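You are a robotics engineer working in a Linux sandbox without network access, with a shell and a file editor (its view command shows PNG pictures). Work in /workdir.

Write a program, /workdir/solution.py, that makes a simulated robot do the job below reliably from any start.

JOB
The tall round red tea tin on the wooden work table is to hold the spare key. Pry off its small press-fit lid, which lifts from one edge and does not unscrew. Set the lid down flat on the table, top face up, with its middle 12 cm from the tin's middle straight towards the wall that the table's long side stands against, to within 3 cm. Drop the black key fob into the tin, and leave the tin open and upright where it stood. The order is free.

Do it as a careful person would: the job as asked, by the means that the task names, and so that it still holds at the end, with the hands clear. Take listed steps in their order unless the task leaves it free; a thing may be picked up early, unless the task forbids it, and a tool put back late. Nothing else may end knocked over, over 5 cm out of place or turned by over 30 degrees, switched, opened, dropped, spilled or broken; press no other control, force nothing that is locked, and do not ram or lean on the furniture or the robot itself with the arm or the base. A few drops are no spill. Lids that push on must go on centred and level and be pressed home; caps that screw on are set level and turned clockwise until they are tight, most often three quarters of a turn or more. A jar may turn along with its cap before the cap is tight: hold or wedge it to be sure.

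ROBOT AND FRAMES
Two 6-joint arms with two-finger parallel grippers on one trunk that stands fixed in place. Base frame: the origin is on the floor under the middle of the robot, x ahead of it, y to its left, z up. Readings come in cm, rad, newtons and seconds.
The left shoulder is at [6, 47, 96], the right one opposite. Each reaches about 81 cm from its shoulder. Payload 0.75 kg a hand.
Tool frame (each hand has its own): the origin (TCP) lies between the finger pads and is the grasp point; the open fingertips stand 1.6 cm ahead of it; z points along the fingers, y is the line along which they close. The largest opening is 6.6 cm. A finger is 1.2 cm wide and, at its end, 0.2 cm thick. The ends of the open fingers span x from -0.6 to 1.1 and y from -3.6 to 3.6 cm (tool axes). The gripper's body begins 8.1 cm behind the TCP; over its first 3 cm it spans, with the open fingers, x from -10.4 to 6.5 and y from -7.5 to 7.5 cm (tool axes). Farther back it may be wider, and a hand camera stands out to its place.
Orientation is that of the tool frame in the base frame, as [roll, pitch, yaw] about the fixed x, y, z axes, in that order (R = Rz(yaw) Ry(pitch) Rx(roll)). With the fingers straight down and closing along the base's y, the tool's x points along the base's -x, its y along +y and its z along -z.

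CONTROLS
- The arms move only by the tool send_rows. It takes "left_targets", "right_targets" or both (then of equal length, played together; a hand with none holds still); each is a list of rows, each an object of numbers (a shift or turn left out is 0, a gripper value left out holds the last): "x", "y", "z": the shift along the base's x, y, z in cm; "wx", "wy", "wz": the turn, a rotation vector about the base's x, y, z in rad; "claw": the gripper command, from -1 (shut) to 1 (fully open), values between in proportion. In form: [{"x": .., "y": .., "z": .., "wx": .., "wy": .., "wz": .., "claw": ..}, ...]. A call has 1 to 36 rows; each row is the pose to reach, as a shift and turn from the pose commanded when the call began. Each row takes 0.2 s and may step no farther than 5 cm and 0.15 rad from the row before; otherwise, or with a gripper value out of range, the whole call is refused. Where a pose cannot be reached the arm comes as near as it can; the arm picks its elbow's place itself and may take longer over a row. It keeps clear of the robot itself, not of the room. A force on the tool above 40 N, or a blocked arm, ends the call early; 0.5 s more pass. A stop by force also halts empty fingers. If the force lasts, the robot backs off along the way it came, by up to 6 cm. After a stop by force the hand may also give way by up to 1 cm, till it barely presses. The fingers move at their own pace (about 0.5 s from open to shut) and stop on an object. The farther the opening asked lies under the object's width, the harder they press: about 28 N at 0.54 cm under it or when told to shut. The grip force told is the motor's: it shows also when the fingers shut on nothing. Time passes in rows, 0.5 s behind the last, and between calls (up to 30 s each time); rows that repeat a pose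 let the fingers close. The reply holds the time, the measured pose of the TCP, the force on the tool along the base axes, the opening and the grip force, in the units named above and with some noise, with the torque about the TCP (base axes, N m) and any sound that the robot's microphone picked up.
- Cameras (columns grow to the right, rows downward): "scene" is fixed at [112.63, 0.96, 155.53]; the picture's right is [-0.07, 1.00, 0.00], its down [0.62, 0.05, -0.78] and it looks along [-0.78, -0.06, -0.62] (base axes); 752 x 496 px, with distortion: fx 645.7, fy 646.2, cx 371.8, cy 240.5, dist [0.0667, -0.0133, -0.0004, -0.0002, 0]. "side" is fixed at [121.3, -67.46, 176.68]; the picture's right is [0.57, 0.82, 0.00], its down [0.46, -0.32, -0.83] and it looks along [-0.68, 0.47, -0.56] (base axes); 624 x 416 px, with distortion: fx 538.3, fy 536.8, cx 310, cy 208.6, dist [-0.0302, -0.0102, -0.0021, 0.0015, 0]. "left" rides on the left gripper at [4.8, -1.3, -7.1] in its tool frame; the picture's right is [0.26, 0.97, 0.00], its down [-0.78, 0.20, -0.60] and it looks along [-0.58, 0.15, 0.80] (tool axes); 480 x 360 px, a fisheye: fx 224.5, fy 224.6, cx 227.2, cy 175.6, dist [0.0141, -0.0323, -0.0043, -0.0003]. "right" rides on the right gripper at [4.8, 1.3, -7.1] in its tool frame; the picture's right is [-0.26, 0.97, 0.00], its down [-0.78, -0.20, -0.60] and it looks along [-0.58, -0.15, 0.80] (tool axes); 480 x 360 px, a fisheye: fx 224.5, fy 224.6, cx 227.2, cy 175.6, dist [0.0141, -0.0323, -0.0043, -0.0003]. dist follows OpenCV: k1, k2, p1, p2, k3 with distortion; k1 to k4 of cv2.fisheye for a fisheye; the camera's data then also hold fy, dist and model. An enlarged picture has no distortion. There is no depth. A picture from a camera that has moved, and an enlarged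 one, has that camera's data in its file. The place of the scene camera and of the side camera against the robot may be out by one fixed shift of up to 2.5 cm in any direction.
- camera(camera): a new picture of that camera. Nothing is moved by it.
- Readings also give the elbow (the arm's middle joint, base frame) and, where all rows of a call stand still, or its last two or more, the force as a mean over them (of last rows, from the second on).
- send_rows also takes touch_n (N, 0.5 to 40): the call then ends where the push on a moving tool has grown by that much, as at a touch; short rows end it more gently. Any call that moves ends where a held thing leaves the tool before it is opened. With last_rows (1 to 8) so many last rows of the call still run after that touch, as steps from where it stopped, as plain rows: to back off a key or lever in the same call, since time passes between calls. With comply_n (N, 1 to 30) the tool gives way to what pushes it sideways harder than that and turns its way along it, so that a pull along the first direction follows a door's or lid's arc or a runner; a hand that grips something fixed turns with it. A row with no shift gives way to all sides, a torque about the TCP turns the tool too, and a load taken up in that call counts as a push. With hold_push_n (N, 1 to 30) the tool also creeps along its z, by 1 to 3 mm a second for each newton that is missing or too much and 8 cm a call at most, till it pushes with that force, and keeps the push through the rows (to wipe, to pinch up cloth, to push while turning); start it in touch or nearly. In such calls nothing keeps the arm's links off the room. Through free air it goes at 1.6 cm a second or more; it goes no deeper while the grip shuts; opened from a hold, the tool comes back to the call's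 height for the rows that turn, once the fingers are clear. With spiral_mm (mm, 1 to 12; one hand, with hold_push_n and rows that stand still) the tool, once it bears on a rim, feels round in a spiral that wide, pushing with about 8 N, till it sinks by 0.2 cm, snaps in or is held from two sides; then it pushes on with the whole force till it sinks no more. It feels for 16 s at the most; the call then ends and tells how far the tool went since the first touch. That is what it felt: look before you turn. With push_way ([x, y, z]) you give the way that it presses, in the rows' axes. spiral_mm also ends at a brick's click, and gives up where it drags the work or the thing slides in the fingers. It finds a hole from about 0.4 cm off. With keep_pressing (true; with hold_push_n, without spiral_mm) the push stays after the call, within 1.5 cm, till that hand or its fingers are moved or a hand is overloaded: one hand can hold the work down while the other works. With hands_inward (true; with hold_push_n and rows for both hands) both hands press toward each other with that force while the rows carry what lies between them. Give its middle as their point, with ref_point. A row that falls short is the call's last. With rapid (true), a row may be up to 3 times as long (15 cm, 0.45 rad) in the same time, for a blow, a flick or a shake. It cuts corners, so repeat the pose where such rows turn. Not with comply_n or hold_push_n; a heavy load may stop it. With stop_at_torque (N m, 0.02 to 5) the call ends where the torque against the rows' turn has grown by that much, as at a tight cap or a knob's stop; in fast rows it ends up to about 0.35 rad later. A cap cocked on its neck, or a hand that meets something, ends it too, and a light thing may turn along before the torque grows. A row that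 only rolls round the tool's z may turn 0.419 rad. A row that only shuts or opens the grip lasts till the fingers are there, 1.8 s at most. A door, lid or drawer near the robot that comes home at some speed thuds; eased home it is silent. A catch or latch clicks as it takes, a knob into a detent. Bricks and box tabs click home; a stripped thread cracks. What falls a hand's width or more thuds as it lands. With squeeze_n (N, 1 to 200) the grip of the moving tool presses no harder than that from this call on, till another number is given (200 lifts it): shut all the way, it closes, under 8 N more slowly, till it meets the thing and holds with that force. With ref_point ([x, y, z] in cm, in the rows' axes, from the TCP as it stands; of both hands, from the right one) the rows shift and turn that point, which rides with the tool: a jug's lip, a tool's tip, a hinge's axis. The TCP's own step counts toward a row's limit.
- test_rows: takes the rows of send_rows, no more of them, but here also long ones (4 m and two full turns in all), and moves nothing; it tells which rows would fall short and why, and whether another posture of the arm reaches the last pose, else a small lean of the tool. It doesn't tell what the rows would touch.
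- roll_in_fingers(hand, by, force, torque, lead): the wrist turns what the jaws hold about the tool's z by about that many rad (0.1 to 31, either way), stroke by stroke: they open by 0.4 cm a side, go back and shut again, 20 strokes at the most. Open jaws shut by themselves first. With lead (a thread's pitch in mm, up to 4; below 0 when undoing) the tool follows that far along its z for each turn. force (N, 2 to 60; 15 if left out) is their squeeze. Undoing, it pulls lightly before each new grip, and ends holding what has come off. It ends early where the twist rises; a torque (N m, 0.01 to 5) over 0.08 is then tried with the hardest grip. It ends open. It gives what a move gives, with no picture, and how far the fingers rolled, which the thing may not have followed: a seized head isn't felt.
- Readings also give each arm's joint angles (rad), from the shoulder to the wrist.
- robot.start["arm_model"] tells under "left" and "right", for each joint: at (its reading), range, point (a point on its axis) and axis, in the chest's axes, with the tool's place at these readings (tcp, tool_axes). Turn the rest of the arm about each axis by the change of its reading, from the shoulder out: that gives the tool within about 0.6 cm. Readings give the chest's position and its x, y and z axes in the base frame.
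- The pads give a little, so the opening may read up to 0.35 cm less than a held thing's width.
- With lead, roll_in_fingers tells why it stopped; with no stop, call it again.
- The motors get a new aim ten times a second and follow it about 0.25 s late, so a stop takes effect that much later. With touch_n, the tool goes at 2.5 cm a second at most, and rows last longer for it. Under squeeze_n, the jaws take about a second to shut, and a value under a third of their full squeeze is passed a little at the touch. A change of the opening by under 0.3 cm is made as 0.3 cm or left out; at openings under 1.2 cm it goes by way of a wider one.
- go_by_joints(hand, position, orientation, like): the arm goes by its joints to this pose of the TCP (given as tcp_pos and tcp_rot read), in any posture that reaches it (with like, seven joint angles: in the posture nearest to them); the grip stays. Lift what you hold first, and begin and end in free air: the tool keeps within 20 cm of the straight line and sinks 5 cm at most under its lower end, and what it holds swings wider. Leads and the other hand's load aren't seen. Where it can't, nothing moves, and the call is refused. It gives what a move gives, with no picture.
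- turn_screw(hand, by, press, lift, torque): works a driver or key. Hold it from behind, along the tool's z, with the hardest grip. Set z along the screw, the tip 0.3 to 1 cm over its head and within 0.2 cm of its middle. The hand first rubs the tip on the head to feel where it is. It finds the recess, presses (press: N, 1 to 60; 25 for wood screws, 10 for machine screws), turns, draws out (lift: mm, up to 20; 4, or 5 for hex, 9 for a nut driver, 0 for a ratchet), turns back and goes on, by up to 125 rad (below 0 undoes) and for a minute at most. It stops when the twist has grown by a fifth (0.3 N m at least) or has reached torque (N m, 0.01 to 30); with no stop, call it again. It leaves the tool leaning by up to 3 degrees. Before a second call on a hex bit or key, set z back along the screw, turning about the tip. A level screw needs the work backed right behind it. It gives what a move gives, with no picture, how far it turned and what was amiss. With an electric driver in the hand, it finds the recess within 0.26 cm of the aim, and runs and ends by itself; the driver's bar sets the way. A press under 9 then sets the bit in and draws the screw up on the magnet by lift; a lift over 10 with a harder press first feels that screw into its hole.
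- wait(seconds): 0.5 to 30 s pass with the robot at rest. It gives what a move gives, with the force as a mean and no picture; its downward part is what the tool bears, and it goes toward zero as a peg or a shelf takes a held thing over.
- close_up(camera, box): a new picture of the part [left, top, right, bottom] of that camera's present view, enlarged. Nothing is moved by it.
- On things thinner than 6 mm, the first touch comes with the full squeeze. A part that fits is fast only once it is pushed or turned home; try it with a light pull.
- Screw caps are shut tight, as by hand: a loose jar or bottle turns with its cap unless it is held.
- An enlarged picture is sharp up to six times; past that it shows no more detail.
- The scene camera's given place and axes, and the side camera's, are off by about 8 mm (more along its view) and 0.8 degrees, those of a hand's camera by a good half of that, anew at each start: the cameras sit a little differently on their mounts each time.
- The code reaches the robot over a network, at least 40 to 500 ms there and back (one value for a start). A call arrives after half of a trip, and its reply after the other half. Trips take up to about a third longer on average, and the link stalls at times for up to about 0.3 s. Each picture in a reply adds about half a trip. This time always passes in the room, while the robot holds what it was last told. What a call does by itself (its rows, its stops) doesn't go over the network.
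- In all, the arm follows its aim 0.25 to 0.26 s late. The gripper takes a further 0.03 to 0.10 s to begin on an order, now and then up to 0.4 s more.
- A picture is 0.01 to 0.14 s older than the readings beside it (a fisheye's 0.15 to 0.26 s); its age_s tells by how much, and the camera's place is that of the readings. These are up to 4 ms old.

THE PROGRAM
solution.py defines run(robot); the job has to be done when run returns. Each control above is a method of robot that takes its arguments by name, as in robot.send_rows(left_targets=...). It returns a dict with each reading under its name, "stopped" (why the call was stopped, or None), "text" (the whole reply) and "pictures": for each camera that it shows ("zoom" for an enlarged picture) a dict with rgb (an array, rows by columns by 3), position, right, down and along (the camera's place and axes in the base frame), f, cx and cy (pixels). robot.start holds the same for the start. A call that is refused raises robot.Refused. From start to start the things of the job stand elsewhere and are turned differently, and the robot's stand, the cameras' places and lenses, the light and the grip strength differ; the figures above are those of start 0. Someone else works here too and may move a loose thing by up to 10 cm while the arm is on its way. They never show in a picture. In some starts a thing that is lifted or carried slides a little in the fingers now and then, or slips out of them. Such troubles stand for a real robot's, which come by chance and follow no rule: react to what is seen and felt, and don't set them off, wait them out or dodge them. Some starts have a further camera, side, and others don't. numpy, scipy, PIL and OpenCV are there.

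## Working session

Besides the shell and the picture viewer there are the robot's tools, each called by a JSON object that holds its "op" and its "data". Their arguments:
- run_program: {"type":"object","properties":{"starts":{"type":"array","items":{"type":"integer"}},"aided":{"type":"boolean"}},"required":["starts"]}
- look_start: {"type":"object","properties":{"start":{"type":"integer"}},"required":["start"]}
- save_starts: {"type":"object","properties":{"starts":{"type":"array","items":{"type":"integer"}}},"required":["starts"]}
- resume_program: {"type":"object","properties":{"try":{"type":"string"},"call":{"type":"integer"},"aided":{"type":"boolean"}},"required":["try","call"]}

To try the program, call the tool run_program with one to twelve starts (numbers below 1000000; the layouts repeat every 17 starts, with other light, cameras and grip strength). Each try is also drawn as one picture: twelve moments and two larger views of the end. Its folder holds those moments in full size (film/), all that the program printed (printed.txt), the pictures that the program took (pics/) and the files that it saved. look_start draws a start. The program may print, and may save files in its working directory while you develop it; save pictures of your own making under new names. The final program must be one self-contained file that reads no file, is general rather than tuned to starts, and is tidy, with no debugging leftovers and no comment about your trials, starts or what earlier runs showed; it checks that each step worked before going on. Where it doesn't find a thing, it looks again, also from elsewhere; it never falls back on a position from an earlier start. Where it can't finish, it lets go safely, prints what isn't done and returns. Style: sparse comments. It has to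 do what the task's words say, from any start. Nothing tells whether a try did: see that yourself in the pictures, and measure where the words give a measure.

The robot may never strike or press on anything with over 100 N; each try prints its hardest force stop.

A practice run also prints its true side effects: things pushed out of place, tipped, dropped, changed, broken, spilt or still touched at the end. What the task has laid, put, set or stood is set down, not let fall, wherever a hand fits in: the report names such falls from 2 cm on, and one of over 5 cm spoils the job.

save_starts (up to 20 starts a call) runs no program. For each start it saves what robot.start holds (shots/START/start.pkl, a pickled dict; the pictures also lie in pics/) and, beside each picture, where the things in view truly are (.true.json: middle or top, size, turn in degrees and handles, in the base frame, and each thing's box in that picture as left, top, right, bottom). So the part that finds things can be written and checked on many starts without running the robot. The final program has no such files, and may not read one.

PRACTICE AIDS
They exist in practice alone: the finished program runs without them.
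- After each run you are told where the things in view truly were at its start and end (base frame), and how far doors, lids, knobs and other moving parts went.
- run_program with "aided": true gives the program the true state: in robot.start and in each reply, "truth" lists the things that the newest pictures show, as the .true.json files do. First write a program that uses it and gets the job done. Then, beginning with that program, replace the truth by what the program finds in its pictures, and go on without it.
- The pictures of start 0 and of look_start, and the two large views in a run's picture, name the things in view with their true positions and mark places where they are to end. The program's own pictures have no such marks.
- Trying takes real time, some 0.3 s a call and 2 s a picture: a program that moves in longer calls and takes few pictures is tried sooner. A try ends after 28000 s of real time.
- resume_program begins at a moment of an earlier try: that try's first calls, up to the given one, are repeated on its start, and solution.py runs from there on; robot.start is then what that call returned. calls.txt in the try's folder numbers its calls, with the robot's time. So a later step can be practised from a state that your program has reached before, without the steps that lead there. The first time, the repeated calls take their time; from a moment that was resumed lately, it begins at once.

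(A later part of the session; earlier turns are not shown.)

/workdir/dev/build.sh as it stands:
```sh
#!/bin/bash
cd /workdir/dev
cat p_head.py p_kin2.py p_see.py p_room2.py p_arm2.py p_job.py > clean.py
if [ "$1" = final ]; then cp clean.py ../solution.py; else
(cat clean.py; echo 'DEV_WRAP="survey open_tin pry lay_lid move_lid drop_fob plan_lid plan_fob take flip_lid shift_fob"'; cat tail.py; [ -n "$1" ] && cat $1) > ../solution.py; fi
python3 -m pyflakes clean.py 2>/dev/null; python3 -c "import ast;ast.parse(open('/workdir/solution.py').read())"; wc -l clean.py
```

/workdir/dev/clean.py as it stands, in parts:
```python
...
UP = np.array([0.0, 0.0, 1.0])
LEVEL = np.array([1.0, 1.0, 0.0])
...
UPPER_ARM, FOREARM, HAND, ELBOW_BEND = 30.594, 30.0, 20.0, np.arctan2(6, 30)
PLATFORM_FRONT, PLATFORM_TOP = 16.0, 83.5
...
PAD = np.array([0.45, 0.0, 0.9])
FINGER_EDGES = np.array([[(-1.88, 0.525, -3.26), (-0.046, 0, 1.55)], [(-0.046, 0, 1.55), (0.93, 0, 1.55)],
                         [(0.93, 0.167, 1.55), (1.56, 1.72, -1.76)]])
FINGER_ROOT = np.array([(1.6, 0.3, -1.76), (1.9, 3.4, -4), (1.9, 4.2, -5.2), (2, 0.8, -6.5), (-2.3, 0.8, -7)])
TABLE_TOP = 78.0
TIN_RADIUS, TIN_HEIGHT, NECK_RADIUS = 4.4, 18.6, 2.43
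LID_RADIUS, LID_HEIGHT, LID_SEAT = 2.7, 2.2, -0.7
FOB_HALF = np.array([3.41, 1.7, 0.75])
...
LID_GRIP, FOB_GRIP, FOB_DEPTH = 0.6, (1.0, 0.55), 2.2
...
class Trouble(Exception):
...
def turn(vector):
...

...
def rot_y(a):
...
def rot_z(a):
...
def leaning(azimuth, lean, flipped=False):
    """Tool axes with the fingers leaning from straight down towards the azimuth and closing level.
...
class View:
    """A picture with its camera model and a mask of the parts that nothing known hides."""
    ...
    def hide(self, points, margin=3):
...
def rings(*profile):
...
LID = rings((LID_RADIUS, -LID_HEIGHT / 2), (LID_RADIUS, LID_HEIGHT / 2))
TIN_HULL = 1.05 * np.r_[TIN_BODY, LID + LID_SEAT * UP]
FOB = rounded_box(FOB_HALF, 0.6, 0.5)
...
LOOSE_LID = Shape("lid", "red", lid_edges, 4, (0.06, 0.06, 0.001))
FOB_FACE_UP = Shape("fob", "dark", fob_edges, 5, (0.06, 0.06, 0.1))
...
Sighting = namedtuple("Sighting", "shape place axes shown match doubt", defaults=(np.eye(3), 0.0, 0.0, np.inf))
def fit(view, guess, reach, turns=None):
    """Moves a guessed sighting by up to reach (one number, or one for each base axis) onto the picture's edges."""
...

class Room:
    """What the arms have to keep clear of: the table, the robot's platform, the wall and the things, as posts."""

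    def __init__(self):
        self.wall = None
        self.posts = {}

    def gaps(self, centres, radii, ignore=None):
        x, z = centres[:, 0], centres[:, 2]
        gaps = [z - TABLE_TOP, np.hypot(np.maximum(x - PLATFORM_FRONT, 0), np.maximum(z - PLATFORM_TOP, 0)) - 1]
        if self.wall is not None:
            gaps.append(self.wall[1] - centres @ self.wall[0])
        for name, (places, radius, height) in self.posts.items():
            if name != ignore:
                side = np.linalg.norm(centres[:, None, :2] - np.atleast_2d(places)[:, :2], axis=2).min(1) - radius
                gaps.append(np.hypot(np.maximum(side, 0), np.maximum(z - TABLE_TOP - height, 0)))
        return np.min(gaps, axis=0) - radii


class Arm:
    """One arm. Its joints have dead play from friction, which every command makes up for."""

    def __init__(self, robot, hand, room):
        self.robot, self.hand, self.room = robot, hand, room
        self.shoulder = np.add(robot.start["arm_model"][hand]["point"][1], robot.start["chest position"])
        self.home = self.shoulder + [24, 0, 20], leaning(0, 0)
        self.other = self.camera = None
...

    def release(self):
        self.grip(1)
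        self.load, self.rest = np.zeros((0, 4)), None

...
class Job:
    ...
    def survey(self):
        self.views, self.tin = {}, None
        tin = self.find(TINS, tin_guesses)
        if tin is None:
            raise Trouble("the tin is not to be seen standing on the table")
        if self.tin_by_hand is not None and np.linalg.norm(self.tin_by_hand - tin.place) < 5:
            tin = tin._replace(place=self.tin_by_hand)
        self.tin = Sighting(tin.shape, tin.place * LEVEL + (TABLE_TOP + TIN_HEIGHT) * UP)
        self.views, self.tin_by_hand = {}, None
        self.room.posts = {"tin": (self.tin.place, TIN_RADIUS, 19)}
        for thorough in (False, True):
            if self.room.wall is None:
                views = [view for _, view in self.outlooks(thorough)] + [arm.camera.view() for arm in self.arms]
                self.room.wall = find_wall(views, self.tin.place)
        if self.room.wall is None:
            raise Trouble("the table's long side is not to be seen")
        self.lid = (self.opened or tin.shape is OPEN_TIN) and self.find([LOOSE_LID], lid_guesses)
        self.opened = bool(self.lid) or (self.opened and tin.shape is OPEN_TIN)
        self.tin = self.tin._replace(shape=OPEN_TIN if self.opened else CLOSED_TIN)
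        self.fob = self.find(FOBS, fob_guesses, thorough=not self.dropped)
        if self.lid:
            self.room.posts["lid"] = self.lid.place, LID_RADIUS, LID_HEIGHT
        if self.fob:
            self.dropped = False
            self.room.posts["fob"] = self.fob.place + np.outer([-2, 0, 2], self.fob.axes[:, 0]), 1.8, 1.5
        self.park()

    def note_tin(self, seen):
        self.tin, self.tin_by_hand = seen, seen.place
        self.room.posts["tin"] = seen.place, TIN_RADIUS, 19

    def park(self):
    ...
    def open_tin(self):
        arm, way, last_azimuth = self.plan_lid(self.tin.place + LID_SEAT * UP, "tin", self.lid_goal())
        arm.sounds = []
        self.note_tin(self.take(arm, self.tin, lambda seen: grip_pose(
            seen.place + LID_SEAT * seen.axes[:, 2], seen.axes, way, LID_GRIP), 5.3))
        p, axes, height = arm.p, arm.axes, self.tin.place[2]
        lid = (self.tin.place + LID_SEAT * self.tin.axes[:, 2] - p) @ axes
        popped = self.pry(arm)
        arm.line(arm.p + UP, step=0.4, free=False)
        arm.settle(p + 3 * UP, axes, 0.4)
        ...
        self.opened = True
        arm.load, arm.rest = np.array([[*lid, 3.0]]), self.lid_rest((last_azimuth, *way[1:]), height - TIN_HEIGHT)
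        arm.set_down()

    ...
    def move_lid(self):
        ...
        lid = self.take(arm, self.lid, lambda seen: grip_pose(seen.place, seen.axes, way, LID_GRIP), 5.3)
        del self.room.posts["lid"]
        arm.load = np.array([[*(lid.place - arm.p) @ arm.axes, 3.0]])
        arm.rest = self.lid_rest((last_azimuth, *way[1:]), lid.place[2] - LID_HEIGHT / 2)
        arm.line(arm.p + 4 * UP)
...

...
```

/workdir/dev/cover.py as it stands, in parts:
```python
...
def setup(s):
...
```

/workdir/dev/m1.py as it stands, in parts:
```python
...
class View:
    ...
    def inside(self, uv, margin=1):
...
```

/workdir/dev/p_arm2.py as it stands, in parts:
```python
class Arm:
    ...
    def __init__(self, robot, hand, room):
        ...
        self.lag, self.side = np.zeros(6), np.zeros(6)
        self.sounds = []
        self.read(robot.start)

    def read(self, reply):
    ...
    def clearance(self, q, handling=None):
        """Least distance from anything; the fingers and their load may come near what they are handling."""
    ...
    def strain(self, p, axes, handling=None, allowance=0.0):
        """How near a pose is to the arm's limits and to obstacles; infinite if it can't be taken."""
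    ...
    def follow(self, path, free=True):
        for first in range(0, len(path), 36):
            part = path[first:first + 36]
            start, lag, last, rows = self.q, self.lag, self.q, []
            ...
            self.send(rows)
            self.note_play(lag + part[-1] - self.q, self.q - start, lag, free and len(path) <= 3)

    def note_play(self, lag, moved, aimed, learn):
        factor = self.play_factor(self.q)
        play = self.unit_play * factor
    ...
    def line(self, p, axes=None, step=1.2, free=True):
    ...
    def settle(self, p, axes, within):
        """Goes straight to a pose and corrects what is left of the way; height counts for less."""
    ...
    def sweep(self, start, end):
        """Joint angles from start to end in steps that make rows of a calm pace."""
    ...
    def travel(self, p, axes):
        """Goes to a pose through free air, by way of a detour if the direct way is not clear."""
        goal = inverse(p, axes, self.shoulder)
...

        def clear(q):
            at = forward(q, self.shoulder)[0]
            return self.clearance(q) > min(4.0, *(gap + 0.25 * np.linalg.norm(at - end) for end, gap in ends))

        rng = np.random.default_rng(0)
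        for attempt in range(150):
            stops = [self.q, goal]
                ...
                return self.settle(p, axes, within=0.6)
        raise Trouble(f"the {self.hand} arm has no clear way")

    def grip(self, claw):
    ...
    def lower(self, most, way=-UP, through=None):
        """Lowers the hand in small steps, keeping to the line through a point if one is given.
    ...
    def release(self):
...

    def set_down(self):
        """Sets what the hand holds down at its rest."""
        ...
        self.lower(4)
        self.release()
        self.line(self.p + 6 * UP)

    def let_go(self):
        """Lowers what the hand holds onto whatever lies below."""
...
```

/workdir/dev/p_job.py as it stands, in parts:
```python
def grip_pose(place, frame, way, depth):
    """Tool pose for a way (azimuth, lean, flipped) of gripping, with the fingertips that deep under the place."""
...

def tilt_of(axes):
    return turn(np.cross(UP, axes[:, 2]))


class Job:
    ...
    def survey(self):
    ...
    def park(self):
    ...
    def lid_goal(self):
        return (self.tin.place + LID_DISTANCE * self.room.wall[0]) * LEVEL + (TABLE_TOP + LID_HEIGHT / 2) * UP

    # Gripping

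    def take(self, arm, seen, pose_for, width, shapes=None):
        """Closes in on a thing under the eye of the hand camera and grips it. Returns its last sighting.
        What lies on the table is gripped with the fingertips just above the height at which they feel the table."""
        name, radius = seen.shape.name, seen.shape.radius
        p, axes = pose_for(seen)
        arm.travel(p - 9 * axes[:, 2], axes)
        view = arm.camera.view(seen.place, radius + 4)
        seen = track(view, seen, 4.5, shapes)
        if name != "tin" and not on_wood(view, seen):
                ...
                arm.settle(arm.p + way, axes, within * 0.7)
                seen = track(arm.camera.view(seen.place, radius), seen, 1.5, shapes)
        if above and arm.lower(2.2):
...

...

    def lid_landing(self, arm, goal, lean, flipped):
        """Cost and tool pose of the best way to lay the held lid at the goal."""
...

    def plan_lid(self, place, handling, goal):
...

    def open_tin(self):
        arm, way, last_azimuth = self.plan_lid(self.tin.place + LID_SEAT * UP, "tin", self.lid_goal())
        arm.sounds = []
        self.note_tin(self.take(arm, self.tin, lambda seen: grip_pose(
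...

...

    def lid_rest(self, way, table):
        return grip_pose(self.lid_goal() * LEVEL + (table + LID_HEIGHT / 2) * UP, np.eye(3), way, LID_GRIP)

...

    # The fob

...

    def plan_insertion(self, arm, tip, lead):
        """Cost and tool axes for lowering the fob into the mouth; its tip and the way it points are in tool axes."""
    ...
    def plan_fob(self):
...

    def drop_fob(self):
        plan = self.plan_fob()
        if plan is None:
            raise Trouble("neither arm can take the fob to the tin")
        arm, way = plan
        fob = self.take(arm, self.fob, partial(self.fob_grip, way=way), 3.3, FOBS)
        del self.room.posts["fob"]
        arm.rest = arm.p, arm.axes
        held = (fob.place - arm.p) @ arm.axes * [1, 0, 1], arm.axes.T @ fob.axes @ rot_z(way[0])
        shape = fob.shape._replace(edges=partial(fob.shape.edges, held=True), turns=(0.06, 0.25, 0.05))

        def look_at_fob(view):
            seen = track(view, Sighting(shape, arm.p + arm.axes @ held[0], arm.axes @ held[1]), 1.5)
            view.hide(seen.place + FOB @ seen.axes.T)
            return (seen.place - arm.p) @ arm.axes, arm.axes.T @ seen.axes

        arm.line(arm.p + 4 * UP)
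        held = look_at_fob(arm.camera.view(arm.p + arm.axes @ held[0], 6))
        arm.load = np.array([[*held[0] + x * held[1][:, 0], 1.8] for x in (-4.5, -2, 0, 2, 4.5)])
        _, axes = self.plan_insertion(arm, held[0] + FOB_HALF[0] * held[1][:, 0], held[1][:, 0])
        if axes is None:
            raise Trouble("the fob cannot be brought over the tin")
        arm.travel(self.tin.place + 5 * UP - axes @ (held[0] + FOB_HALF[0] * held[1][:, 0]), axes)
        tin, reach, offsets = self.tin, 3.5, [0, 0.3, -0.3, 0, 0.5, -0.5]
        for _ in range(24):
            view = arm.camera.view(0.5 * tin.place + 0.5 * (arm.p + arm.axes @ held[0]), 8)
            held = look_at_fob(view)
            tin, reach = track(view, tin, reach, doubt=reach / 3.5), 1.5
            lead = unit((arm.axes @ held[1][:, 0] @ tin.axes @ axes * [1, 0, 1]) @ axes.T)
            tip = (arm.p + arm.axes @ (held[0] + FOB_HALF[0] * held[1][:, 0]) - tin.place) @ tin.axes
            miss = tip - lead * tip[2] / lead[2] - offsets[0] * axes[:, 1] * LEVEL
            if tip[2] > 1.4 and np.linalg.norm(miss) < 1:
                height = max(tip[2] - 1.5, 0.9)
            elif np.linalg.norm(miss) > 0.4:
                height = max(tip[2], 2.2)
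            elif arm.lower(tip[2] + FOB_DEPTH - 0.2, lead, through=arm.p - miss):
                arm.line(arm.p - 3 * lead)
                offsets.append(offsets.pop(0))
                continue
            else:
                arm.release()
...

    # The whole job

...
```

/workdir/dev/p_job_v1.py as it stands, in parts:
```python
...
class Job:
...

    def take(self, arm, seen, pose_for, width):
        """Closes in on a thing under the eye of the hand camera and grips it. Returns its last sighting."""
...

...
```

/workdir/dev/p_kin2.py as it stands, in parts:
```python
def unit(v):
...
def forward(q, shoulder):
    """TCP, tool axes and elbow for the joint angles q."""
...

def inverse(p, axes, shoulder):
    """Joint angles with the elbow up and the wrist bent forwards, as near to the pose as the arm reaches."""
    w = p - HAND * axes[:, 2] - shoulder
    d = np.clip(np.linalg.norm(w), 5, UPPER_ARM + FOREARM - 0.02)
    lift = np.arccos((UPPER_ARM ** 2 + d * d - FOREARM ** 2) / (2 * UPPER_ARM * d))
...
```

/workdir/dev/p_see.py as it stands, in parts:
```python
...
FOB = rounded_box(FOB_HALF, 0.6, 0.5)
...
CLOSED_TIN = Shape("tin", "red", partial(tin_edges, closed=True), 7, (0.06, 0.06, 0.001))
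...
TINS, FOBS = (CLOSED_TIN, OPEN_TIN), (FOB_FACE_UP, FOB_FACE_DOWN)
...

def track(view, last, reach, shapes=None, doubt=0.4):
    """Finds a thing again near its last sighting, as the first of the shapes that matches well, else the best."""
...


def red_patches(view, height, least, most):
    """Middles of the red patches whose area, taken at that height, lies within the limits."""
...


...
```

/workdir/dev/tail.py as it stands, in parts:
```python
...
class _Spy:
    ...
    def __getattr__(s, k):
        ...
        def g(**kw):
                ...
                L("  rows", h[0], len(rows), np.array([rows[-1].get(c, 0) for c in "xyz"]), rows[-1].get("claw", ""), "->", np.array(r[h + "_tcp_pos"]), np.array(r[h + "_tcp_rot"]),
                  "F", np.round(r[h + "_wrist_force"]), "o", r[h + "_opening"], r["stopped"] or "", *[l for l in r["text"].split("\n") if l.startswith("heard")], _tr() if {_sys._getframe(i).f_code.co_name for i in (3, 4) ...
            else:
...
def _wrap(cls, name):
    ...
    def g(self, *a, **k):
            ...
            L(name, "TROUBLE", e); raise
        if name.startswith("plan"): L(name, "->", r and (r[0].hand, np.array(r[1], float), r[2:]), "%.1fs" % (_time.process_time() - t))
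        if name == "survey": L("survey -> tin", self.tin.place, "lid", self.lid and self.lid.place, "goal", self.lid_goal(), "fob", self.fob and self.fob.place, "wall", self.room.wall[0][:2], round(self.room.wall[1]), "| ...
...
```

```bash
cd /workdir; grep -e "^  6[4-9]" -e "^  7[0-2]" runs/018_start44/log.txt | grep -v " fit " | sed 's/T\[[-0-9., ]*\] y[-0-9]* t[0-9]* L\[[-0-9., ]*\] y[-0-9]* t[0-9]*//' | cut -c1-200; ls runs/018_start44/fit0[67]* runs/018_start44/fit1[01]*; python3 dev/mont.py 3 0.8 1 runs/018_start44/fit066* runs/018_start44/fit070*
```

```text
  64   77.5   rows r 3 [0 0 0] -1 -> [ 41.19 -17.77  79.68] [3.14 0.16 3.08] F [ 2.  2. -0.] o 3.29  
  65   79.0   rows r 4 [0.24 0.31 4.33]  -> [ 41.16 -17.79  83.09] [-3.13  0.15  3.08] F [-3. -2. -9.] o 3.29   F[43.0, -17.6, 82.1] y-5 t1
  66   79.0   pic close_up {'camera': 'right', 'box': [90, 18, 365, 294]}  F[43.0, -17.6, 82.2] y-5 t1
  67   87.3   rows r 36 [14.42 19.81 24.48]  -> [ 56.21   2.86 109.39] [-3.1  -1.32  1.25] F [5. 3. 6.] o 3.27   F[56.7, 5.8, 107.4] y79 t108
  68   88.4   rows r 2 [-0.49 -0.79 -3.62]  -> [ 55.85   2.12 103.99] [-3.08 -1.36  1.25] F [16.  9.  1.] o 3.27   F[56.2, 5.2, 102.0] y80 t110
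  69   89.5   rows r 2 [-0.12 -0.03  3.53]  -> [ 56.06   2.21 105.31] [-3.08 -1.37  1.24] F [-1. -0. -8.] o 3.27  
  70   89.5   pic close_up {'camera': 'right', 'box': [103, 66, 387, 350]}  F[56.4, 5.3, 103.4] y79 t111
  70   89.5 drop_fob TROUBLE the fob is not where it was
  71   91.8   rows r 5 [-0.26 -0.07  4.99]  -> [ 56.15   2.24 110.29] [-3.09 -1.38  1.26] F [-1.  0. -7.] o 3.27  
  71   91.8 set_down
  72   99.8   rows r 36 [-15.01 -19.85 -27.62]  -> [ 40.35 -18.23  87.16] [-3.13  0.11  3.11] F [3. 2. 6.] o 3.27  
runs/018_start44/fit066_fob_98.jpg
runs/018_start44/fit070_fob_39.jpg
runs/018_start44/fit070_fob_43.jpg
runs/018_start44/fit105_fob_99.jpg
runs/018_start44/fit109_fob_98.jpg
runs/018_start44/fit109_tin_95.jpg
runs/018_start44/fit111_fob_96.jpg
runs/018_start44/fit111_tin_94.jpg
runs/018_start44/fit113_fob_95.jpg
runs/018_start44/fit113_tin_95.jpg
runs/018_start44/fit115_fob_89.jpg
runs/018_start44/fit115_tin_96.jpg
```

View /workdir/pics/t.png

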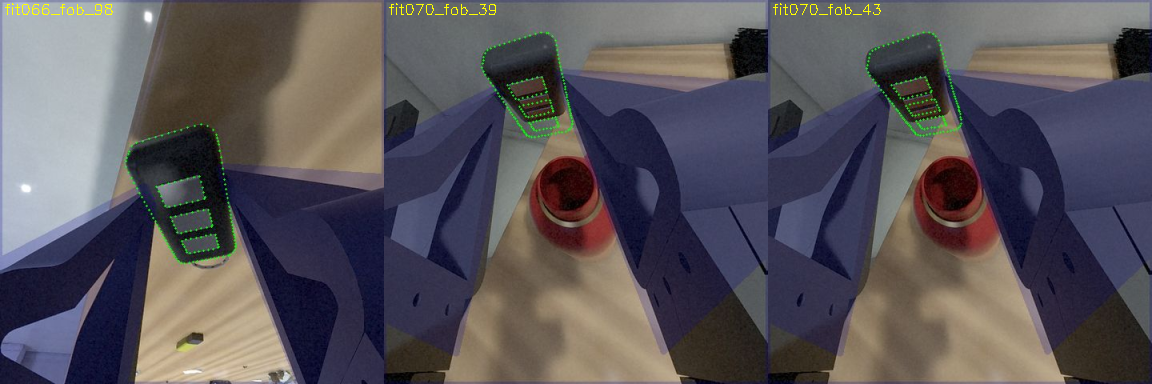

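```bash
cd /workdir; grep -e "fit fin" runs/018_start44/log.txt | cut -c1-150; ls runs/018_start44/pics | grep -e "^06" -e "^07" -e right | tr '\n' ' '; ls runs/018_start44/pics | wc -l;  ls runs/018_start44/pics | tail -4
```

```text
  12   10.6   fit fingers [ 30.12  46.9  116.19] moved [ 0.11 -0.31 -0.3 ] up [-0.01 -0.02 -1.  ] s 1.00 m 1.00 d 0.04
  14   10.6   fit fingers [ 29.71 -46.8  115.41] moved [-0.56 -0.14  0.  ] up [-0.02 -0.   -1.  ] s 1.00 m 1.00 d 0.04
000_right.json 000_right.png 015_right.json 015_right.png 016_right.json 016_right.png 061_zoom.json 061_zoom.png 063_zoom.json 063_zoom.png 065_zoom.json 065_zoom.png 076_zoom.json 076_zoom.png 112
156_zoom.json
156_zoom.png
157_zoom.json
157_zoom.png
```

```bash
cd /workdir; python3 - <<'E'
import glob,json
for f in sorted(glob.glob('runs/018_start44/pics/0[6-9]*json'))[:8]: print(f[-14:],json.load(open(f))['position'])
E
cat > /tmp/b.py <<'E'
import sys,json,glob,time,numpy as np
sys.path.insert(0,'/workdir/dev')
from clean import *
from PIL import Image
np.set_printoptions(precision=2,suppress=True,linewidth=200)
def load(f):
    d=json.load(open(f[:-4]+'.json')); d['rgb']=np.array(Image.open(f).convert('RGB')); return d
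fs=sorted(glob.glob('/workdir/runs/018_start44/pics/0[7-9]*zoom.png'))[:2]
poses=[([41.16,-17.79,83.09],[-3.13,.15,3.08]),([56.06,2.21,105.31],[-3.08,-1.37,1.24])]
shift=np.array([.56,.14,0])@Rotation.from_euler('xyz',[3.14,-.02,3.14]).as_matrix()
vs=[]
for f,(p,e) in zip(fs,poses):
    p=np.array(p); ax=Rotation.from_euler('xyz',e).as_matrix(); v=View(load(f)); v.origin+=ax@shift
    finger = np.r_[FINGER_EDGES.reshape(-1, 3), FINGER_ROOT] + [0, 3.3/ 2, 0]
    for side in (1,-1): v.hide(p+finger*[1,side,1]@ax.T)
    vs.append((v,p,ax))
shape=FOB_FACE_UP._replace(edges=partial(fob_edges,held=True),turns=(.06,.25,.05))
v,p,ax=vs[0]; s=fit(v,Sighting(shape,np.array([41.87,-17.77,82.05]),rot_z(np.pi-.07)),1.5); print(s[1:])
held=(s.place-p)@ax,ax.T@s.axes
v,p,ax=vs[1]
for a in np.arange(-.8,.81,.2):
    R=rot_y(a); t=time.time()
    s=fit(v,Sighting(shape,p+ax@(PAD+R@(held[0]-PAD)),ax@R@held[1]),1.5)
    print(round(a,1),(s.place-p)@ax,s.axes[:,0],'s %.2f m %.2f d %.2f'%s[3:],round(time.time()-t,2))
print(held[0])
E
python3 /tmp/b.py
```

```text
/061_zoom.json [33.41, -14.93, 93.96]
/063_zoom.json [34.62, -16.3, 88.99]
/065_zoom.json [35.34, -16.12, 86.72]
/076_zoom.json [35.36, -16.16, 89.39]
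/081_zoom.json [55.73, -3.98, 111.44]
099_scene.json [57.38, -46.3, 159.44]
(array([ 41.87, -17.77,  82.05]), array([[-1.  , -0.06,  0.04],
       [ 0.06, -1.  ,  0.  ],
       [ 0.04,  0.01,  1.  ]]), np.float64(0.8814102564102564), np.float64(0.9927272727272727), np.float64(0.028914905663031797))
-0.8 [-0.29  0.13 -0.02] [0.15 0.59 0.8 ] s 0.85 m 0.31 d 0.06 0.23
-0.6 [-0.32  0.14  0.06] [0.14 0.57 0.81] s 0.85 m 0.30 d 0.07 0.18
-0.4 [-0.58  0.2   2.27] [-0.04 -0.02  1.  ] s 0.87 m 0.37 d 0.07 0.16
-0.2 [-0.4   0.36  1.97] [-0.14 -0.12  0.98] s 0.82 m 0.44 d 0.07 0.2
-0.0 [-0.39  0.35  1.97] [-0.13 -0.12  0.98] s 0.83 m 0.44 d 0.07 0.14
0.2 [-0.13  0.08  2.51] [-0.09 -0.36  0.93] s 0.84 m 1.00 d 0.05 0.12
0.4 [-0.13  0.08  2.51] [-0.09 -0.36  0.93] s 0.84 m 1.00 d 0.05 0.11
0.6 [ 0.13 -0.1   2.76] [-0.06 -0.51  0.86] s 0.89 m 0.62 d 0.06 0.14
0.8 [0.47 0.12 1.79] [-0.27 -0.89  0.37] s 0.60 m 0.58 d 0.40 0.12
[-0.55  0.08  1.13]
```

```bash
cd /workdir/dev; cat > ed.py <<'E'
def sub(f,*pairs):
    s=open('/workdir/dev/'+f).read()
    for a,b in pairs:
        assert s.count(a)==1,(f,a,s.count(a)); s=s.replace(a,b)
    open('/workdir/dev/'+f,'w').write(s)
def between(f,a,b,new):
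    s=open('/workdir/dev/'+f).read()
    assert s.count(a)==1,(a,s.count(a)); i=s.index(a); k=s.index(b,i) if b else len(s)
    open('/workdir/dev/'+f,'w').write(s[:i]+new+s[k:])
E
python3 - <<'E'
from ed import *
sub('p_kin2.py',("def inverse(p, axes, shoulder):","def inverse(p, axes, shoulder, reach=UPPER_ARM + FOREARM - 0.02):"),
("5, UPPER_ARM + FOREARM - 0.02)","5, reach)"),("as near to the pose as the arm reaches.","as near to the pose as the wrist reaches."))
sub('p_arm2.py',("range(0, len(path), 36):\n            part = path[first:first + 36]","range(0, len(path), 12):\n            part = path[first:first + 12]"),
("free and len(path) <= 3)\n","""free and len(path) <= 3)
            if np.linalg.norm(forward(part[-1], self.shoulder)[0] - self.p) > 3.5:
                raise Trouble(f"the {self.hand} arm does not follow its path")
"""),
("        self.sounds = []\n","        self.sounds, self.random = [], np.random.default_rng(0)\n"),
("by way of a detour if the direct way is not clear.","by the shortest clear detour if the direct way is not clear."))
between('p_arm2.py',"        rng = np.random.default_rng(0)\n","        raise Trouble(f\"the {self.hand} arm has no clear way\")",
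'''        scatter = self.random.normal(size=(300, 2, 3)) * self.random.uniform(0, 7, (300, 1, 1))
        detours = sorted([self.p, p] + scatter + UP * self.random.uniform(0, 22, (300, 2, 1)),
                         key=lambda stops: np.linalg.norm(np.diff([self.p, *stops, p], axis=0), axis=1).sum())
        for detour in [[], *detours]:
            stops = [inverse(at, turned, self.shoulder, reach=57) for at, turned in zip(detour, (self.axes, axes))]
            if all(clear(q) and np.isfinite(self.strain(*forward(q, self.shoulder)[:2])) for q in stops):
                path = [q for a, b in zip([self.q, *stops], [*stops, goal]) for q in self.sweep(a, b)]
                if all(clear(q) for q in path):
                    self.follow(path)
                    return self.settle(p, axes, within=0.6)
''')
between('p_see.py',"def track(","def red_patches",'''def track(view, guesses, reach, doubt=0.4):
    """Finds a thing again from the first of the guessed sightings that matches well, else from the best."""
    fits = []
    for guess, within in product(guesses, (reach, reach / 3)):
        fits.append(fit(view, guess, within))
        if fits[-1].match > 0.8 and fits[-1].doubt < doubt:
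            return fits[-1]
    seen = max(fits, key=lambda seen: seen.match * (seen.doubt < doubt))
    if seen.match < 0.55 or seen.doubt > doubt:
        raise Trouble(f"the {seen.shape.name} is not where it was")
    return seen


''')
sub('p_job.py',("def take(self, arm, seen, pose_for, width, shapes=None):","def take(self, arm, seen, pose_for, width):"),
("        name, radius = seen.shape.name, seen.shape.radius\n","        name, radius = seen.shape.name, seen.shape.radius\n        shapes = FOBS if seen.shape in FOBS else [seen.shape]\n"),
("track(view, seen, 4.5, shapes)","track(view, [seen._replace(shape=shape) for shape in shapes], 4.5)"),
("track(arm.camera.view(seen.place, radius), seen, 1.5, shapes)","track(arm.camera.view(seen.place, radius), [seen._replace(shape=shape) for shape in shapes], 1.5)"))
between('p_job.py',"    def drop_fob(self):","    # The whole job",'''    def drop_fob(self):
        plan = self.plan_fob()
        if plan is None:
            raise Trouble("neither arm can take the fob to the tin")
        arm, way = plan
        fob = self.take(arm, self.fob, partial(self.fob_grip, way=way), 3.3)
        del self.room.posts["fob"]
        arm.rest = arm.p, arm.axes
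        shape = fob.shape._replace(edges=partial(fob.shape.edges, held=True), turns=(0.06, 0.25, 0.05))
        held = Sighting(shape, (fob.place - arm.p) @ arm.axes * [1, 0, 1], arm.axes.T @ fob.axes @ rot_z(way[0]))
        arm.line(arm.p + 4 * UP)
        self.insert(arm, self.look_at_held(arm, arm.camera.view(arm.p + arm.axes @ held.place, 6), held))

    def look_at_held(self, arm, view, held):
        """Finds the fob, which may have swung between the pads, and masks it. Its pose is given in tool axes."""
        swings = [arm.axes @ rot_y(angle) for angle in (0, 0.3, -0.3, 0.6, -0.6)]
        seen = track(view, [Sighting(held.shape, arm.p + arm.axes @ PAD + swing @ (held.place - PAD), swing @ held.axes)
                            for swing in swings], 1.5)
        view.hide(seen.place + FOB @ seen.axes.T)
        held = Sighting(held.shape, (seen.place - arm.p) @ arm.axes, arm.axes.T @ seen.axes)
        arm.load = np.array([[*held.place + x * held.axes[:, 0], 1.8] for x in (-4.5, -2, 0, 2, 4.5)])
        return held

    def insert(self, arm, held):
        """Steers the tip of the held fob into the mouth by sight and lets go once it is well inside."""
        tin, reach, planned, offsets = self.tin, 3.5, np.zeros(3), [0, 0.3, -0.3, 0, 0.5, -0.5]
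        for _ in range(24):
            if np.linalg.norm(held.axes[:, 0] - planned) > 0.15:
                planned, tip = held.axes[:, 0], held.place + FOB_HALF[0] * held.axes[:, 0]
                _, axes = self.plan_insertion(arm, tip, planned)
                if axes is None:
                    raise Trouble("the fob cannot be brought over the tin")
                arm.travel(tin.place + 5 * UP - axes @ tip, axes)
            view = arm.camera.view((tin.place + arm.p + arm.axes @ held.place) / 2, 8)
            held = self.look_at_held(arm, view, held)
            tin, reach = track(view, [tin], reach, doubt=reach / 3.5), 1.5
            if np.linalg.norm(held.axes[:, 0] - planned) > 0.15:
                continue
            lead = unit(axes @ (arm.axes @ held.axes[:, 0] @ tin.axes @ axes * [1, 0, 1]))
            tip = (arm.p + arm.axes @ (held.place + FOB_HALF[0] * held.axes[:, 0]) - tin.place) @ tin.axes
            miss = tip - lead * tip[2] / lead[2] - offsets[0] * axes[:, 1]
            if tip[2] > 1.4 and np.linalg.norm(miss) < 1:
                height = max(tip[2] - 1.5, 0.9)
            elif np.linalg.norm(miss) > 0.4:
                height = max(tip[2], 2.2)
            elif arm.lower(tip[2] + FOB_DEPTH - 0.2, lead, through=arm.p - miss):
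                arm.line(arm.p - 3 * lead)
                offsets.append(offsets.pop(0))
                continue
            else:
                arm.release()
                self.dropped = True
                return arm.line(arm.p + 4 * UP)
            arm.line(arm.p - miss + lead * (height - tip[2]) / lead[2], axes, step=0.5)
        raise Trouble("the fob does not go into the tin's mouth")

''')
E
sed -i 's/{"pry", "lower", "drop_fob", "open_tin"}/{"pry", "lower", "drop_fob", "open_tin", "insert"}/' tail.py; ./build.sh; cat > /tmp/c.py <<'E'
import sys,time; sys.path.insert(0,'/workdir/dev')
from cover import *
np.set_printoptions(precision=1,suppress=True,linewidth=200)
for s in range(17):
    j,T,F,yaw=setup(s); j.tin=Sighting(CLOSED_TIN,T*LEVEL+96.6*UP); ax=rot_z(yaw)
    j.room.posts={'tin':(j.tin.place,TIN_RADIUS,19),'fob':(F+np.outer([-2,0,2],ax[:,0]),1.8,1.5)}
    a,way,az=j.plan_lid(j.tin.place+LID_SEAT*UP,'tin',j.lid_goal())
    p,axes=grip_pose(j.tin.place+LID_SEAT*UP,np.eye(3),way,LID_GRIP)
    a.load=np.array([[*(j.tin.place+LID_SEAT*UP-p)@axes,3.]]); a.p,a.axes=p+3*UP,axes; a.q=inverse(a.p,a.axes,a.shoulder); a.opening=5.3
    got=[]; a.follow=got.extend; a.settle=lambda *x,**k:None
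    r=j.lid_rest((az,*way[1:]),78); t=time.process_time(); a.travel(r[0]+5*UP,r[1])
    ps=np.array([forward(q,a.shoulder)[0] for q in got])
    print(s,len(got),'len',np.linalg.norm(np.diff(ps,axis=0),axis=1).sum().round(1),'rise',(ps[:,2].max()-p[2]).round(1),'min gap',round(min(a.clearance(q) for q in got[3:-3]),1),'%.1fs'%(time.process_time()-t))
E
python3 /tmp/c.py
```

```text
1036 clean.py
0 16 len 24.2 rise 4.4 min gap 1.3 0.0s
1 14 len 24.2 rise 4.4 min gap 1.3 0.0s
2 15 len 24.2 rise 4.4 min gap 1.2 0.0s
3 13 len 24.2 rise 4.4 min gap 1.3 0.0s
4 16 len 24.2 rise 4.4 min gap 1.3 0.0s
5 20 len 24.2 rise 4.4 min gap 1.3 0.0s
6 13 len 24.3 rise 4.4 min gap 1.3 0.0s
7 14 len 24.3 rise 4.4 min gap 1.3 0.0s
8 13 len 24.2 rise 4.4 min gap 1.3 0.0s
9 13 len 24.2 rise 4.4 min gap 1.3 0.0s
10 13 len 24.1 rise 4.4 min gap 0.8 0.0s
11 13 len 24.2 rise 4.4 min gap 1.3 0.0s
12 21 len 24.3 rise 4.4 min gap 1.3 0.0s
13 13 len 24.2 rise 4.4 min gap 1.3 0.0s
14 13 len 24.3 rise 4.4 min gap 1.4 0.0s
15 13 len 24.2 rise 4.4 min gap 1.4 0.0s
16 13 len 24.1 rise 4.4 min gap 0.8 0.0s
```

```bash
cd /workdir/dev; python3 - <<'E'
from ed import *
sub('p_arm2.py',("        def clear(q):\n","        def clear(q, widening):\n"),("gap + 0.25 * np.linalg","gap + widening * np.linalg"),
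("        for detour in [[], *detours]:","        for widening, detour in product((0.5, 0.25), [[], *detours]):"),
("if all(clear(q) and","if all(clear(q, widening) and"),("if all(clear(q) for q in path)","if all(clear(q, widening) for q in path)"))
E
./build.sh; python3 /tmp/c.py
```

```text
1036 clean.py
0 19 len 34.2 rise 8.4 min gap 2.2 0.3s
1 19 len 37.8 rise 9.9 min gap 4.1 0.5s
2 19 len 37.7 rise 9.9 min gap 4.1 0.5s
3 18 len 37.7 rise 9.9 min gap 4.1 0.5s
4 19 len 33.8 rise 8.0 min gap 2.1 0.3s
5 24 len 36.8 rise 9.9 min gap 4.2 0.5s
6 18 len 37.8 rise 9.9 min gap 4.1 0.5s
7 17 len 33.3 rise 7.8 min gap 3.2 0.2s
8 18 len 37.7 rise 9.9 min gap 4.1 0.5s
9 18 len 37.7 rise 9.9 min gap 4.1 0.5s
10 18 len 38.2 rise 9.5 min gap 3.7 0.3s
11 17 len 34.2 rise 8.4 min gap 2.6 0.1s
12 23 len 34.1 rise 7.8 min gap 1.4 0.2s
13 18 len 37.7 rise 9.9 min gap 4.2 0.4s
14 17 len 34.3 rise 8.4 min gap 2.6 0.3s
15 16 len 33.0 rise 7.8 min gap 3.2 0.2s
16 16 len 32.6 rise 7.4 min gap 2.3 0.2s
```

```bash
cd /workdir/dev; python3 - <<'E'
from ed import *
between('p_room2.py',"class Room:",None,'''class Room:
    """What the arms have to keep clear of: the table, the robot's platform, the wall and the things, as posts."""

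    POSTS = {"tin": [(0, TIN_RADIUS, 16.3), (0, LID_RADIUS, 19)], "lid": [(0, LID_RADIUS, LID_HEIGHT)],
             "fob": [(along, 1.8, 1.5) for along in (-2, 0, 2)]}

    def __init__(self):
        self.wall = None
        self.things = {}

    def note(self, seen):
        self.things[seen.shape.name] = seen

    def gaps(self, centres, radii, ignore=None):
        x, z = centres[:, 0], centres[:, 2]
        gaps = [z - TABLE_TOP, np.hypot(np.maximum(x - PLATFORM_FRONT, 0), np.maximum(z - PLATFORM_TOP, 0)) - 1]
        if self.wall is not None:
            gaps.append(self.wall[1] - centres @ self.wall[0])
        for name, seen in self.things.items():
            for along, radius, height in self.POSTS[name] * (name != ignore):
                side = np.linalg.norm((centres - seen.place - along * seen.axes[:, 0])[:, :2], axis=1) - radius
                gaps.append(np.hypot(np.maximum(side, 0), np.maximum(z - TABLE_TOP - height, 0)))
        return np.min(gaps, axis=0) - radii


''')
sub('p_arm2.py',("product((0.5, 0.25)","product((0.4, 0.25)"),
('''    def release(self):''','''    def carry(self, centres, radius):
        """Notes what the hand holds, as balls round these points."""
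        self.room.things.pop(None, None)
        self.load = np.c_[(centres - self.p) @ self.axes, np.full(len(centres), radius)]

    def release(self):'''.replace("        self.room.things.pop(None, None)\n","")))
sub('p_see.py',("TIN_HULL = ","LID_CORE = rings((1.6, 0))[::11]\nTIN_HULL = "))
sub('p_job.py',
('''        self.room.posts = {"tin": (self.tin.place, TIN_RADIUS, 19)}\n''','''        self.room.things = {"tin": self.tin}\n'''),
('''        if self.lid:
            self.room.posts["lid"] = self.lid.place, LID_RADIUS, LID_HEIGHT
        if self.fob:
            self.dropped = False
            self.room.posts["fob"] = self.fob.place + np.outer([-2, 0, 2], self.fob.axes[:, 0]), 1.8, 1.5
''','''        self.dropped = self.dropped and not self.fob
        self.room.things = {seen.shape.name: seen for seen in (self.tin, self.lid, self.fob) if seen}
'''),
('''        self.tin, self.tin_by_hand = seen, seen.place
        self.room.posts["tin"] = seen.place, TIN_RADIUS, 19
''','''        self.tin = self.room.things["tin"] = seen
        self.tin_by_hand = seen.place
'''),
('''        arm.load, arm.rest = np.array([[*lid, 3.0]]), self.lid_rest((last_azimuth, *way[1:]), height - TIN_HEIGHT)
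''','''        arm.carry(arm.p + arm.axes @ lid + LID_CORE, 1.6)
        arm.rest = self.lid_rest((last_azimuth, *way[1:]), height - TIN_HEIGHT)
'''),
('''        del self.room.posts["lid"]
        arm.load = np.array([[*(lid.place - arm.p) @ arm.axes, 3.0]])
''','''        del self.room.things["lid"]
        arm.carry(lid.place + LID_CORE, 1.6)
'''),
('del self.room.posts["fob"]','del self.room.things["fob"]'),
('''        held = Sighting(held.shape, (seen.place - arm.p) @ arm.axes, arm.axes.T @ seen.axes)
        arm.load = np.array([[*held.place + x * held.axes[:, 0], 1.8] for x in (-4.5, -2, 0, 2, 4.5)])
        return held
''','''        arm.carry(seen.place + np.outer([-4.5, -2, 0, 2, 4.5], seen.axes[:, 0]), 1.8)
        return Sighting(held.shape, (seen.place - arm.p) @ arm.axes, arm.axes.T @ seen.axes)
'''))
sub('p_room2.py',('''    def note(self, seen):
        self.things[seen.shape.name] = seen

''',''))
import re
s=open('/tmp/c.py').read()
s=re.sub(r"j.room.posts=.*","j.room.things={'tin':j.tin,'fob':Sighting(FOB_FACE_UP,F,ax)}",s)
s=s.replace("a.load=np.array([[*(j.tin.place+LID_SEAT*UP-p)@axes,3.]]); ","").replace("a.opening=5.3","a.opening=5.3; a.carry(j.tin.place+2.3*UP+LID_CORE,1.6)")
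open('/tmp/c.py','w').write(s)
s=open('cover.py').read()
s=re.sub(r"j.room.posts=.*","j.room.things={'tin':j.tin,'fob':j.fob}",s)
s=re.sub(r"j.room.posts\['lid'\]=.*","j.room.things['lid']=Sighting(LOOSE_LID,j.lid_goal())",s)
open('cover.py','w').write(s)
E
./build.sh; grep -n posts clean.py; python3 /tmp/c.py
```

```text
1041 clean.py
430:    """What the arms have to keep clear of: the table, the robot's platform, the wall and the things, as posts."""
0 18 len 33.2 rise 6.3 min gap 2.2 0.3s
1 16 len 33.2 rise 6.3 min gap 2.8 0.3s
2 18 len 32.5 rise 9.1 min gap 3.1 0.2s
3 16 len 32.6 rise 9.1 min gap 3.4 0.2s
4 18 len 33.2 rise 6.3 min gap 2.2 0.3s
5 23 len 33.9 rise 7.3 min gap 3.3 0.3s
6 16 len 32.6 rise 9.1 min gap 3.5 0.3s
7 15 len 30.1 rise 7.9 min gap 3.5 0.1s
8 17 len 32.6 rise 9.1 min gap 3.4 0.2s
9 16 len 30.5 rise 7.9 min gap 3.2 0.1s
10 18 len 38.2 rise 9.5 min gap 5.1 0.4s
11 15 len 30.0 rise 7.9 min gap 3.2 0.2s
12 23 len 34.5 rise 9.9 min gap 5.6 0.4s
13 17 len 32.5 rise 9.1 min gap 3.3 0.2s
14 15 len 30.0 rise 7.9 min gap 3.3 0.2s
15 15 len 30.9 rise 6.8 min gap 3.0 0.2s
16 15 len 28.6 rise 7.4 min gap 3.2 0.1s
```

```bash
cd /workdir/dev; python3 - <<'E'
from ed import *
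between('p_arm2.py',"        scatter = self.random.normal","        for widening, detour",'''        scatter = self.random.normal(size=(900, 2, 3)) * self.random.uniform(0, 7, (900, 1, 1))
        detours = sorted([self.p, p] + scatter + 25 * UP * self.random.random((900, 2, 1)) ** 2,
                         key=lambda stops: np.linalg.norm(np.diff([self.p, *stops, p], axis=0), axis=1).sum())
''')
E
./build.sh; python3 /tmp/c.py
```

```text
1041 clean.py
0 18 len 31.0 rise 7.7 min gap 2.7 0.8s
1 17 len 31.0 rise 7.7 min gap 2.7 0.8s
2 18 len 31.0 rise 7.7 min gap 2.7 0.4s
3 16 len 31.1 rise 7.7 min gap 3.0 0.5s
4 18 len 30.8 rise 7.6 min gap 2.6 0.4s
5 21 len 30.8 rise 6.5 min gap 4.1 0.6s
6 15 len 30.4 rise 7.7 min gap 3.1 0.4s
7 15 len 31.2 rise 8.9 min gap 3.2 0.4s
8 16 len 31.0 rise 7.7 min gap 3.0 0.4s
9 16 len 31.0 rise 7.7 min gap 2.9 0.4s
10 16 len 32.9 rise 10.5 min gap 4.0 0.5s
11 16 len 31.0 rise 7.7 min gap 2.9 0.5s
12 22 len 30.9 rise 6.5 min gap 4.0 0.5s
13 16 len 31.0 rise 7.7 min gap 2.9 0.6s
14 16 len 31.0 rise 7.7 min gap 3.0 0.4s
15 15 len 30.9 rise 7.7 min gap 2.9 0.4s
16 15 len 30.5 rise 7.7 min gap 3.0 0.5s
```

```bash
cd /workdir/dev; cp p_job.py p_job_v3.py; python3 - <<'E'
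from ed import *
sub('p_job.py',('''def tilt_of(axes):''','''def lid_landing(spot, way, azimuth, on_edge=False):
    """Tool pose that stands a lid gripped that way on a spot of the table, as it lay or turned on its edge."""
    p, axes = grip_pose(np.zeros(3), np.eye(3), way, LID_GRIP)
    landing = leaning(azimuth, np.pi / 2 - way[1], not way[2]) if on_edge else leaning(azimuth, *way[1:])
    return spot + (LID_RADIUS if on_edge else LID_HEIGHT / 2) * UP + landing @ (p @ axes), landing


def raised(p, axes):
    """The pose with the pads at the same place and the fingers straight down."""
    upright = turn(unit(np.cross(axes[:, 2], -UP)) * np.arccos(-axes[2, 2])) @ axes
    return p + (axes - upright) @ PAD, upright


def tilt_of(axes):'''),
("* LEVEL + (TABLE_TOP + LID_HEIGHT / 2) * UP\n\n    # Gripping","* LEVEL + TABLE_TOP * UP\n\n    # Gripping"),
('''        arm, way, last_azimuth = self.plan_lid(self.tin.place + LID_SEAT * UP, "tin", self.lid_goal())
''','''        arm, way, _, azimuth = self.plan_lid(self.tin.place + LID_SEAT * UP, "tin", [self.lid_goal()])
'''),
('''self.lid_rest((last_azimuth, *way[1:]), height - TIN_HEIGHT)
        arm.set_down()
''','''lid_landing(self.lid_goal() * LEVEL + (height - TIN_HEIGHT) * UP, way, azimuth)
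        arm.set_down()
'''))
between('p_job.py',"    def lid_landing(self","    def open_tin",'''    def plan_lid(self, place, handling, spots, on_edge=False):
        """The best arm and way to grip the lid, with the spot and the azimuth at which to set it down."""
        def landing_cost(p, axes):
            cost = arm.strain(p, axes, "lid")
            if np.isfinite(cost):
                cost += arm.strain(p + 10 * UP, axes, "lid") + (on_edge and arm.strain(*raised(p, axes), "lid"))
            return cost

        best, least = None, np.inf
        for arm, lean, flipped in product(self.arms, (0, 0.2, 0.35, 0.5, 0.65, 0.8), (False, True)):
            if lean ** 2 + 0.2 * flipped >= least:
                continue
            landings = [(landing_cost(*pose), inverse(*pose, arm.shoulder), spot, azimuth)
                        for spot, azimuth in product(spots, self.AZIMUTHS)
                        for pose in [lid_landing(spot, (0, lean, flipped), azimuth, on_edge)]]
            for way in product(self.AZIMUTHS, [lean], [flipped]):
                p, axes = grip_pose(place, np.eye(3), way, LID_GRIP)
                cost = lean ** 2 + 0.2 * flipped + arm.strain(p, axes, handling)
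                if cost < least:
                    cost += arm.strain(p + 4 * UP, axes, handling) + arm.strain(p - 9 * axes[:, 2], axes) / 2
                    start = inverse(p, axes, arm.shoulder)
                    for landing, end, spot, azimuth in landings:
                        total = cost + landing + 0.03 * np.abs(end - start).sum()
                        if total < least:
                            best, least = (arm, way, spot, azimuth), total
        if best is None:
            raise Trouble("neither arm can take the lid to its place")
        return best

''')
between('p_job.py',"    def lid_rest(self","    # The fob",'''    def take_lid(self, spots, on_edge=False):
        arm, way, spot, azimuth = self.plan_lid(self.lid.place, "lid", spots, on_edge)
        lid = self.take(arm, self.lid, lambda seen: grip_pose(seen.place, seen.axes, way, LID_GRIP), 5.3)
        del self.room.things["lid"]
        arm.carry(lid.place + LID_CORE, 1.6)
        arm.rest = lid_landing(spot * LEVEL + (lid.place[2] - LID_HEIGHT / 2) * UP, way, azimuth, on_edge)
        arm.line(arm.p + 4 * UP)
        return arm

    def move_lid(self):
        arm = self.take_lid([self.lid_goal()])
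        self.lid_moves += 1
        arm.set_down()

    def turn_lid(self):
        """Stands the lid on its edge, grips it anew from above and tips it on until it lies the other way up."""
        arm = self.take_lid([self.lid_goal(), self.lid.place * LEVEL + TABLE_TOP * UP], on_edge=True)
        axes = arm.rest[1]
        arm.set_down(leave=False)
        p = arm.p
        arm.line(*raised(p, axes))
        arm.settle(*raised(p, axes), 0.25)
        arm.grip(-1)
        arm.rest = p, axes
        arm.line(arm.p + 4 * UP)
        arm.set_down()

''')
sub('p_arm2.py',("    def set_down(self):","    def set_down(self, leave=True):"),
('''        self.release()
        self.line(self.p + 6 * UP)
''','''        self.release()
        if leave:
            self.line(self.p + 6 * UP)
'''))
E
sed -i 's/move_lid drop_fob/move_lid turn_lid take_lid drop_fob/' build.sh
sed -i 's/np.array(r\[1\], float), r\[2:\])/np.array(r[1], float), *r[2:])/; s/"open_tin", "insert"}/"open_tin", "insert", "turn_lid", "take_lid"}/' tail.py
cat > x.py <<'E'

def run(robot):
    j=Job(_Spy(robot)); j.opened=True
    j.survey()
    j.turn_lid(); j.park(); j.survey()
E
./build.sh x.py; grep -n " survey$" ../runs/018_start53/log.txt;  sed -n 44,52p ../runs/018_start53/calls.txt; grep -e "^  4[4-9]" ../runs/018_start53/log.txt | cut -c1-100
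```

```text
1068 clean.py
2:   1    3.2 survey
72:  50   55.3 survey
152: 100  121.4 survey
44 42.7 s send_rows
45 43.5 s send_rows
46 44.4 s send_rows
47 45.8 s send_rows
48 47.6 s send_rows
49 54.5 s send_rows
50 55.3 s send_rows
51 55.4 s camera
52 55.6 s close_up
  44   42.7   rows l 1 [-0.01  0.   -0.35]  -> [41.78 24.1  80.41] [3.14 0.5  0.77] F [ 0.  1. 11.] 
  45   43.5   rows l 1 [-0.01  0.   -0.35]  -> [41.85 24.02 80.39] [3.13 0.5  0.77] F [-1.  2. 15.] 
  46   44.4   rows l 1 [ 0.54 -0.23  1.93]  -> [41.85 24.01 80.39] [3.13 0.5  0.77] F [15. -5. -3.] 
  47   45.8   rows l 3 [0 0 0] 1 -> [41.85 24.01 80.41] [3.13 0.5  0.77] F [15. -4. -4.] o 6.58  
  48   47.6   rows l 6 [ 0.34 -0.04  6.24]  -> [41.95 24.01 85.89] [3.14 0.5  0.78] F [-1.  0. -7.] 
  49   54.5   rows l 31 [-12.59  23.09  29.88]  -> [ 30.49  46.59 116.86] [ 3.12 -0.02  3.12] F [ 2.
```

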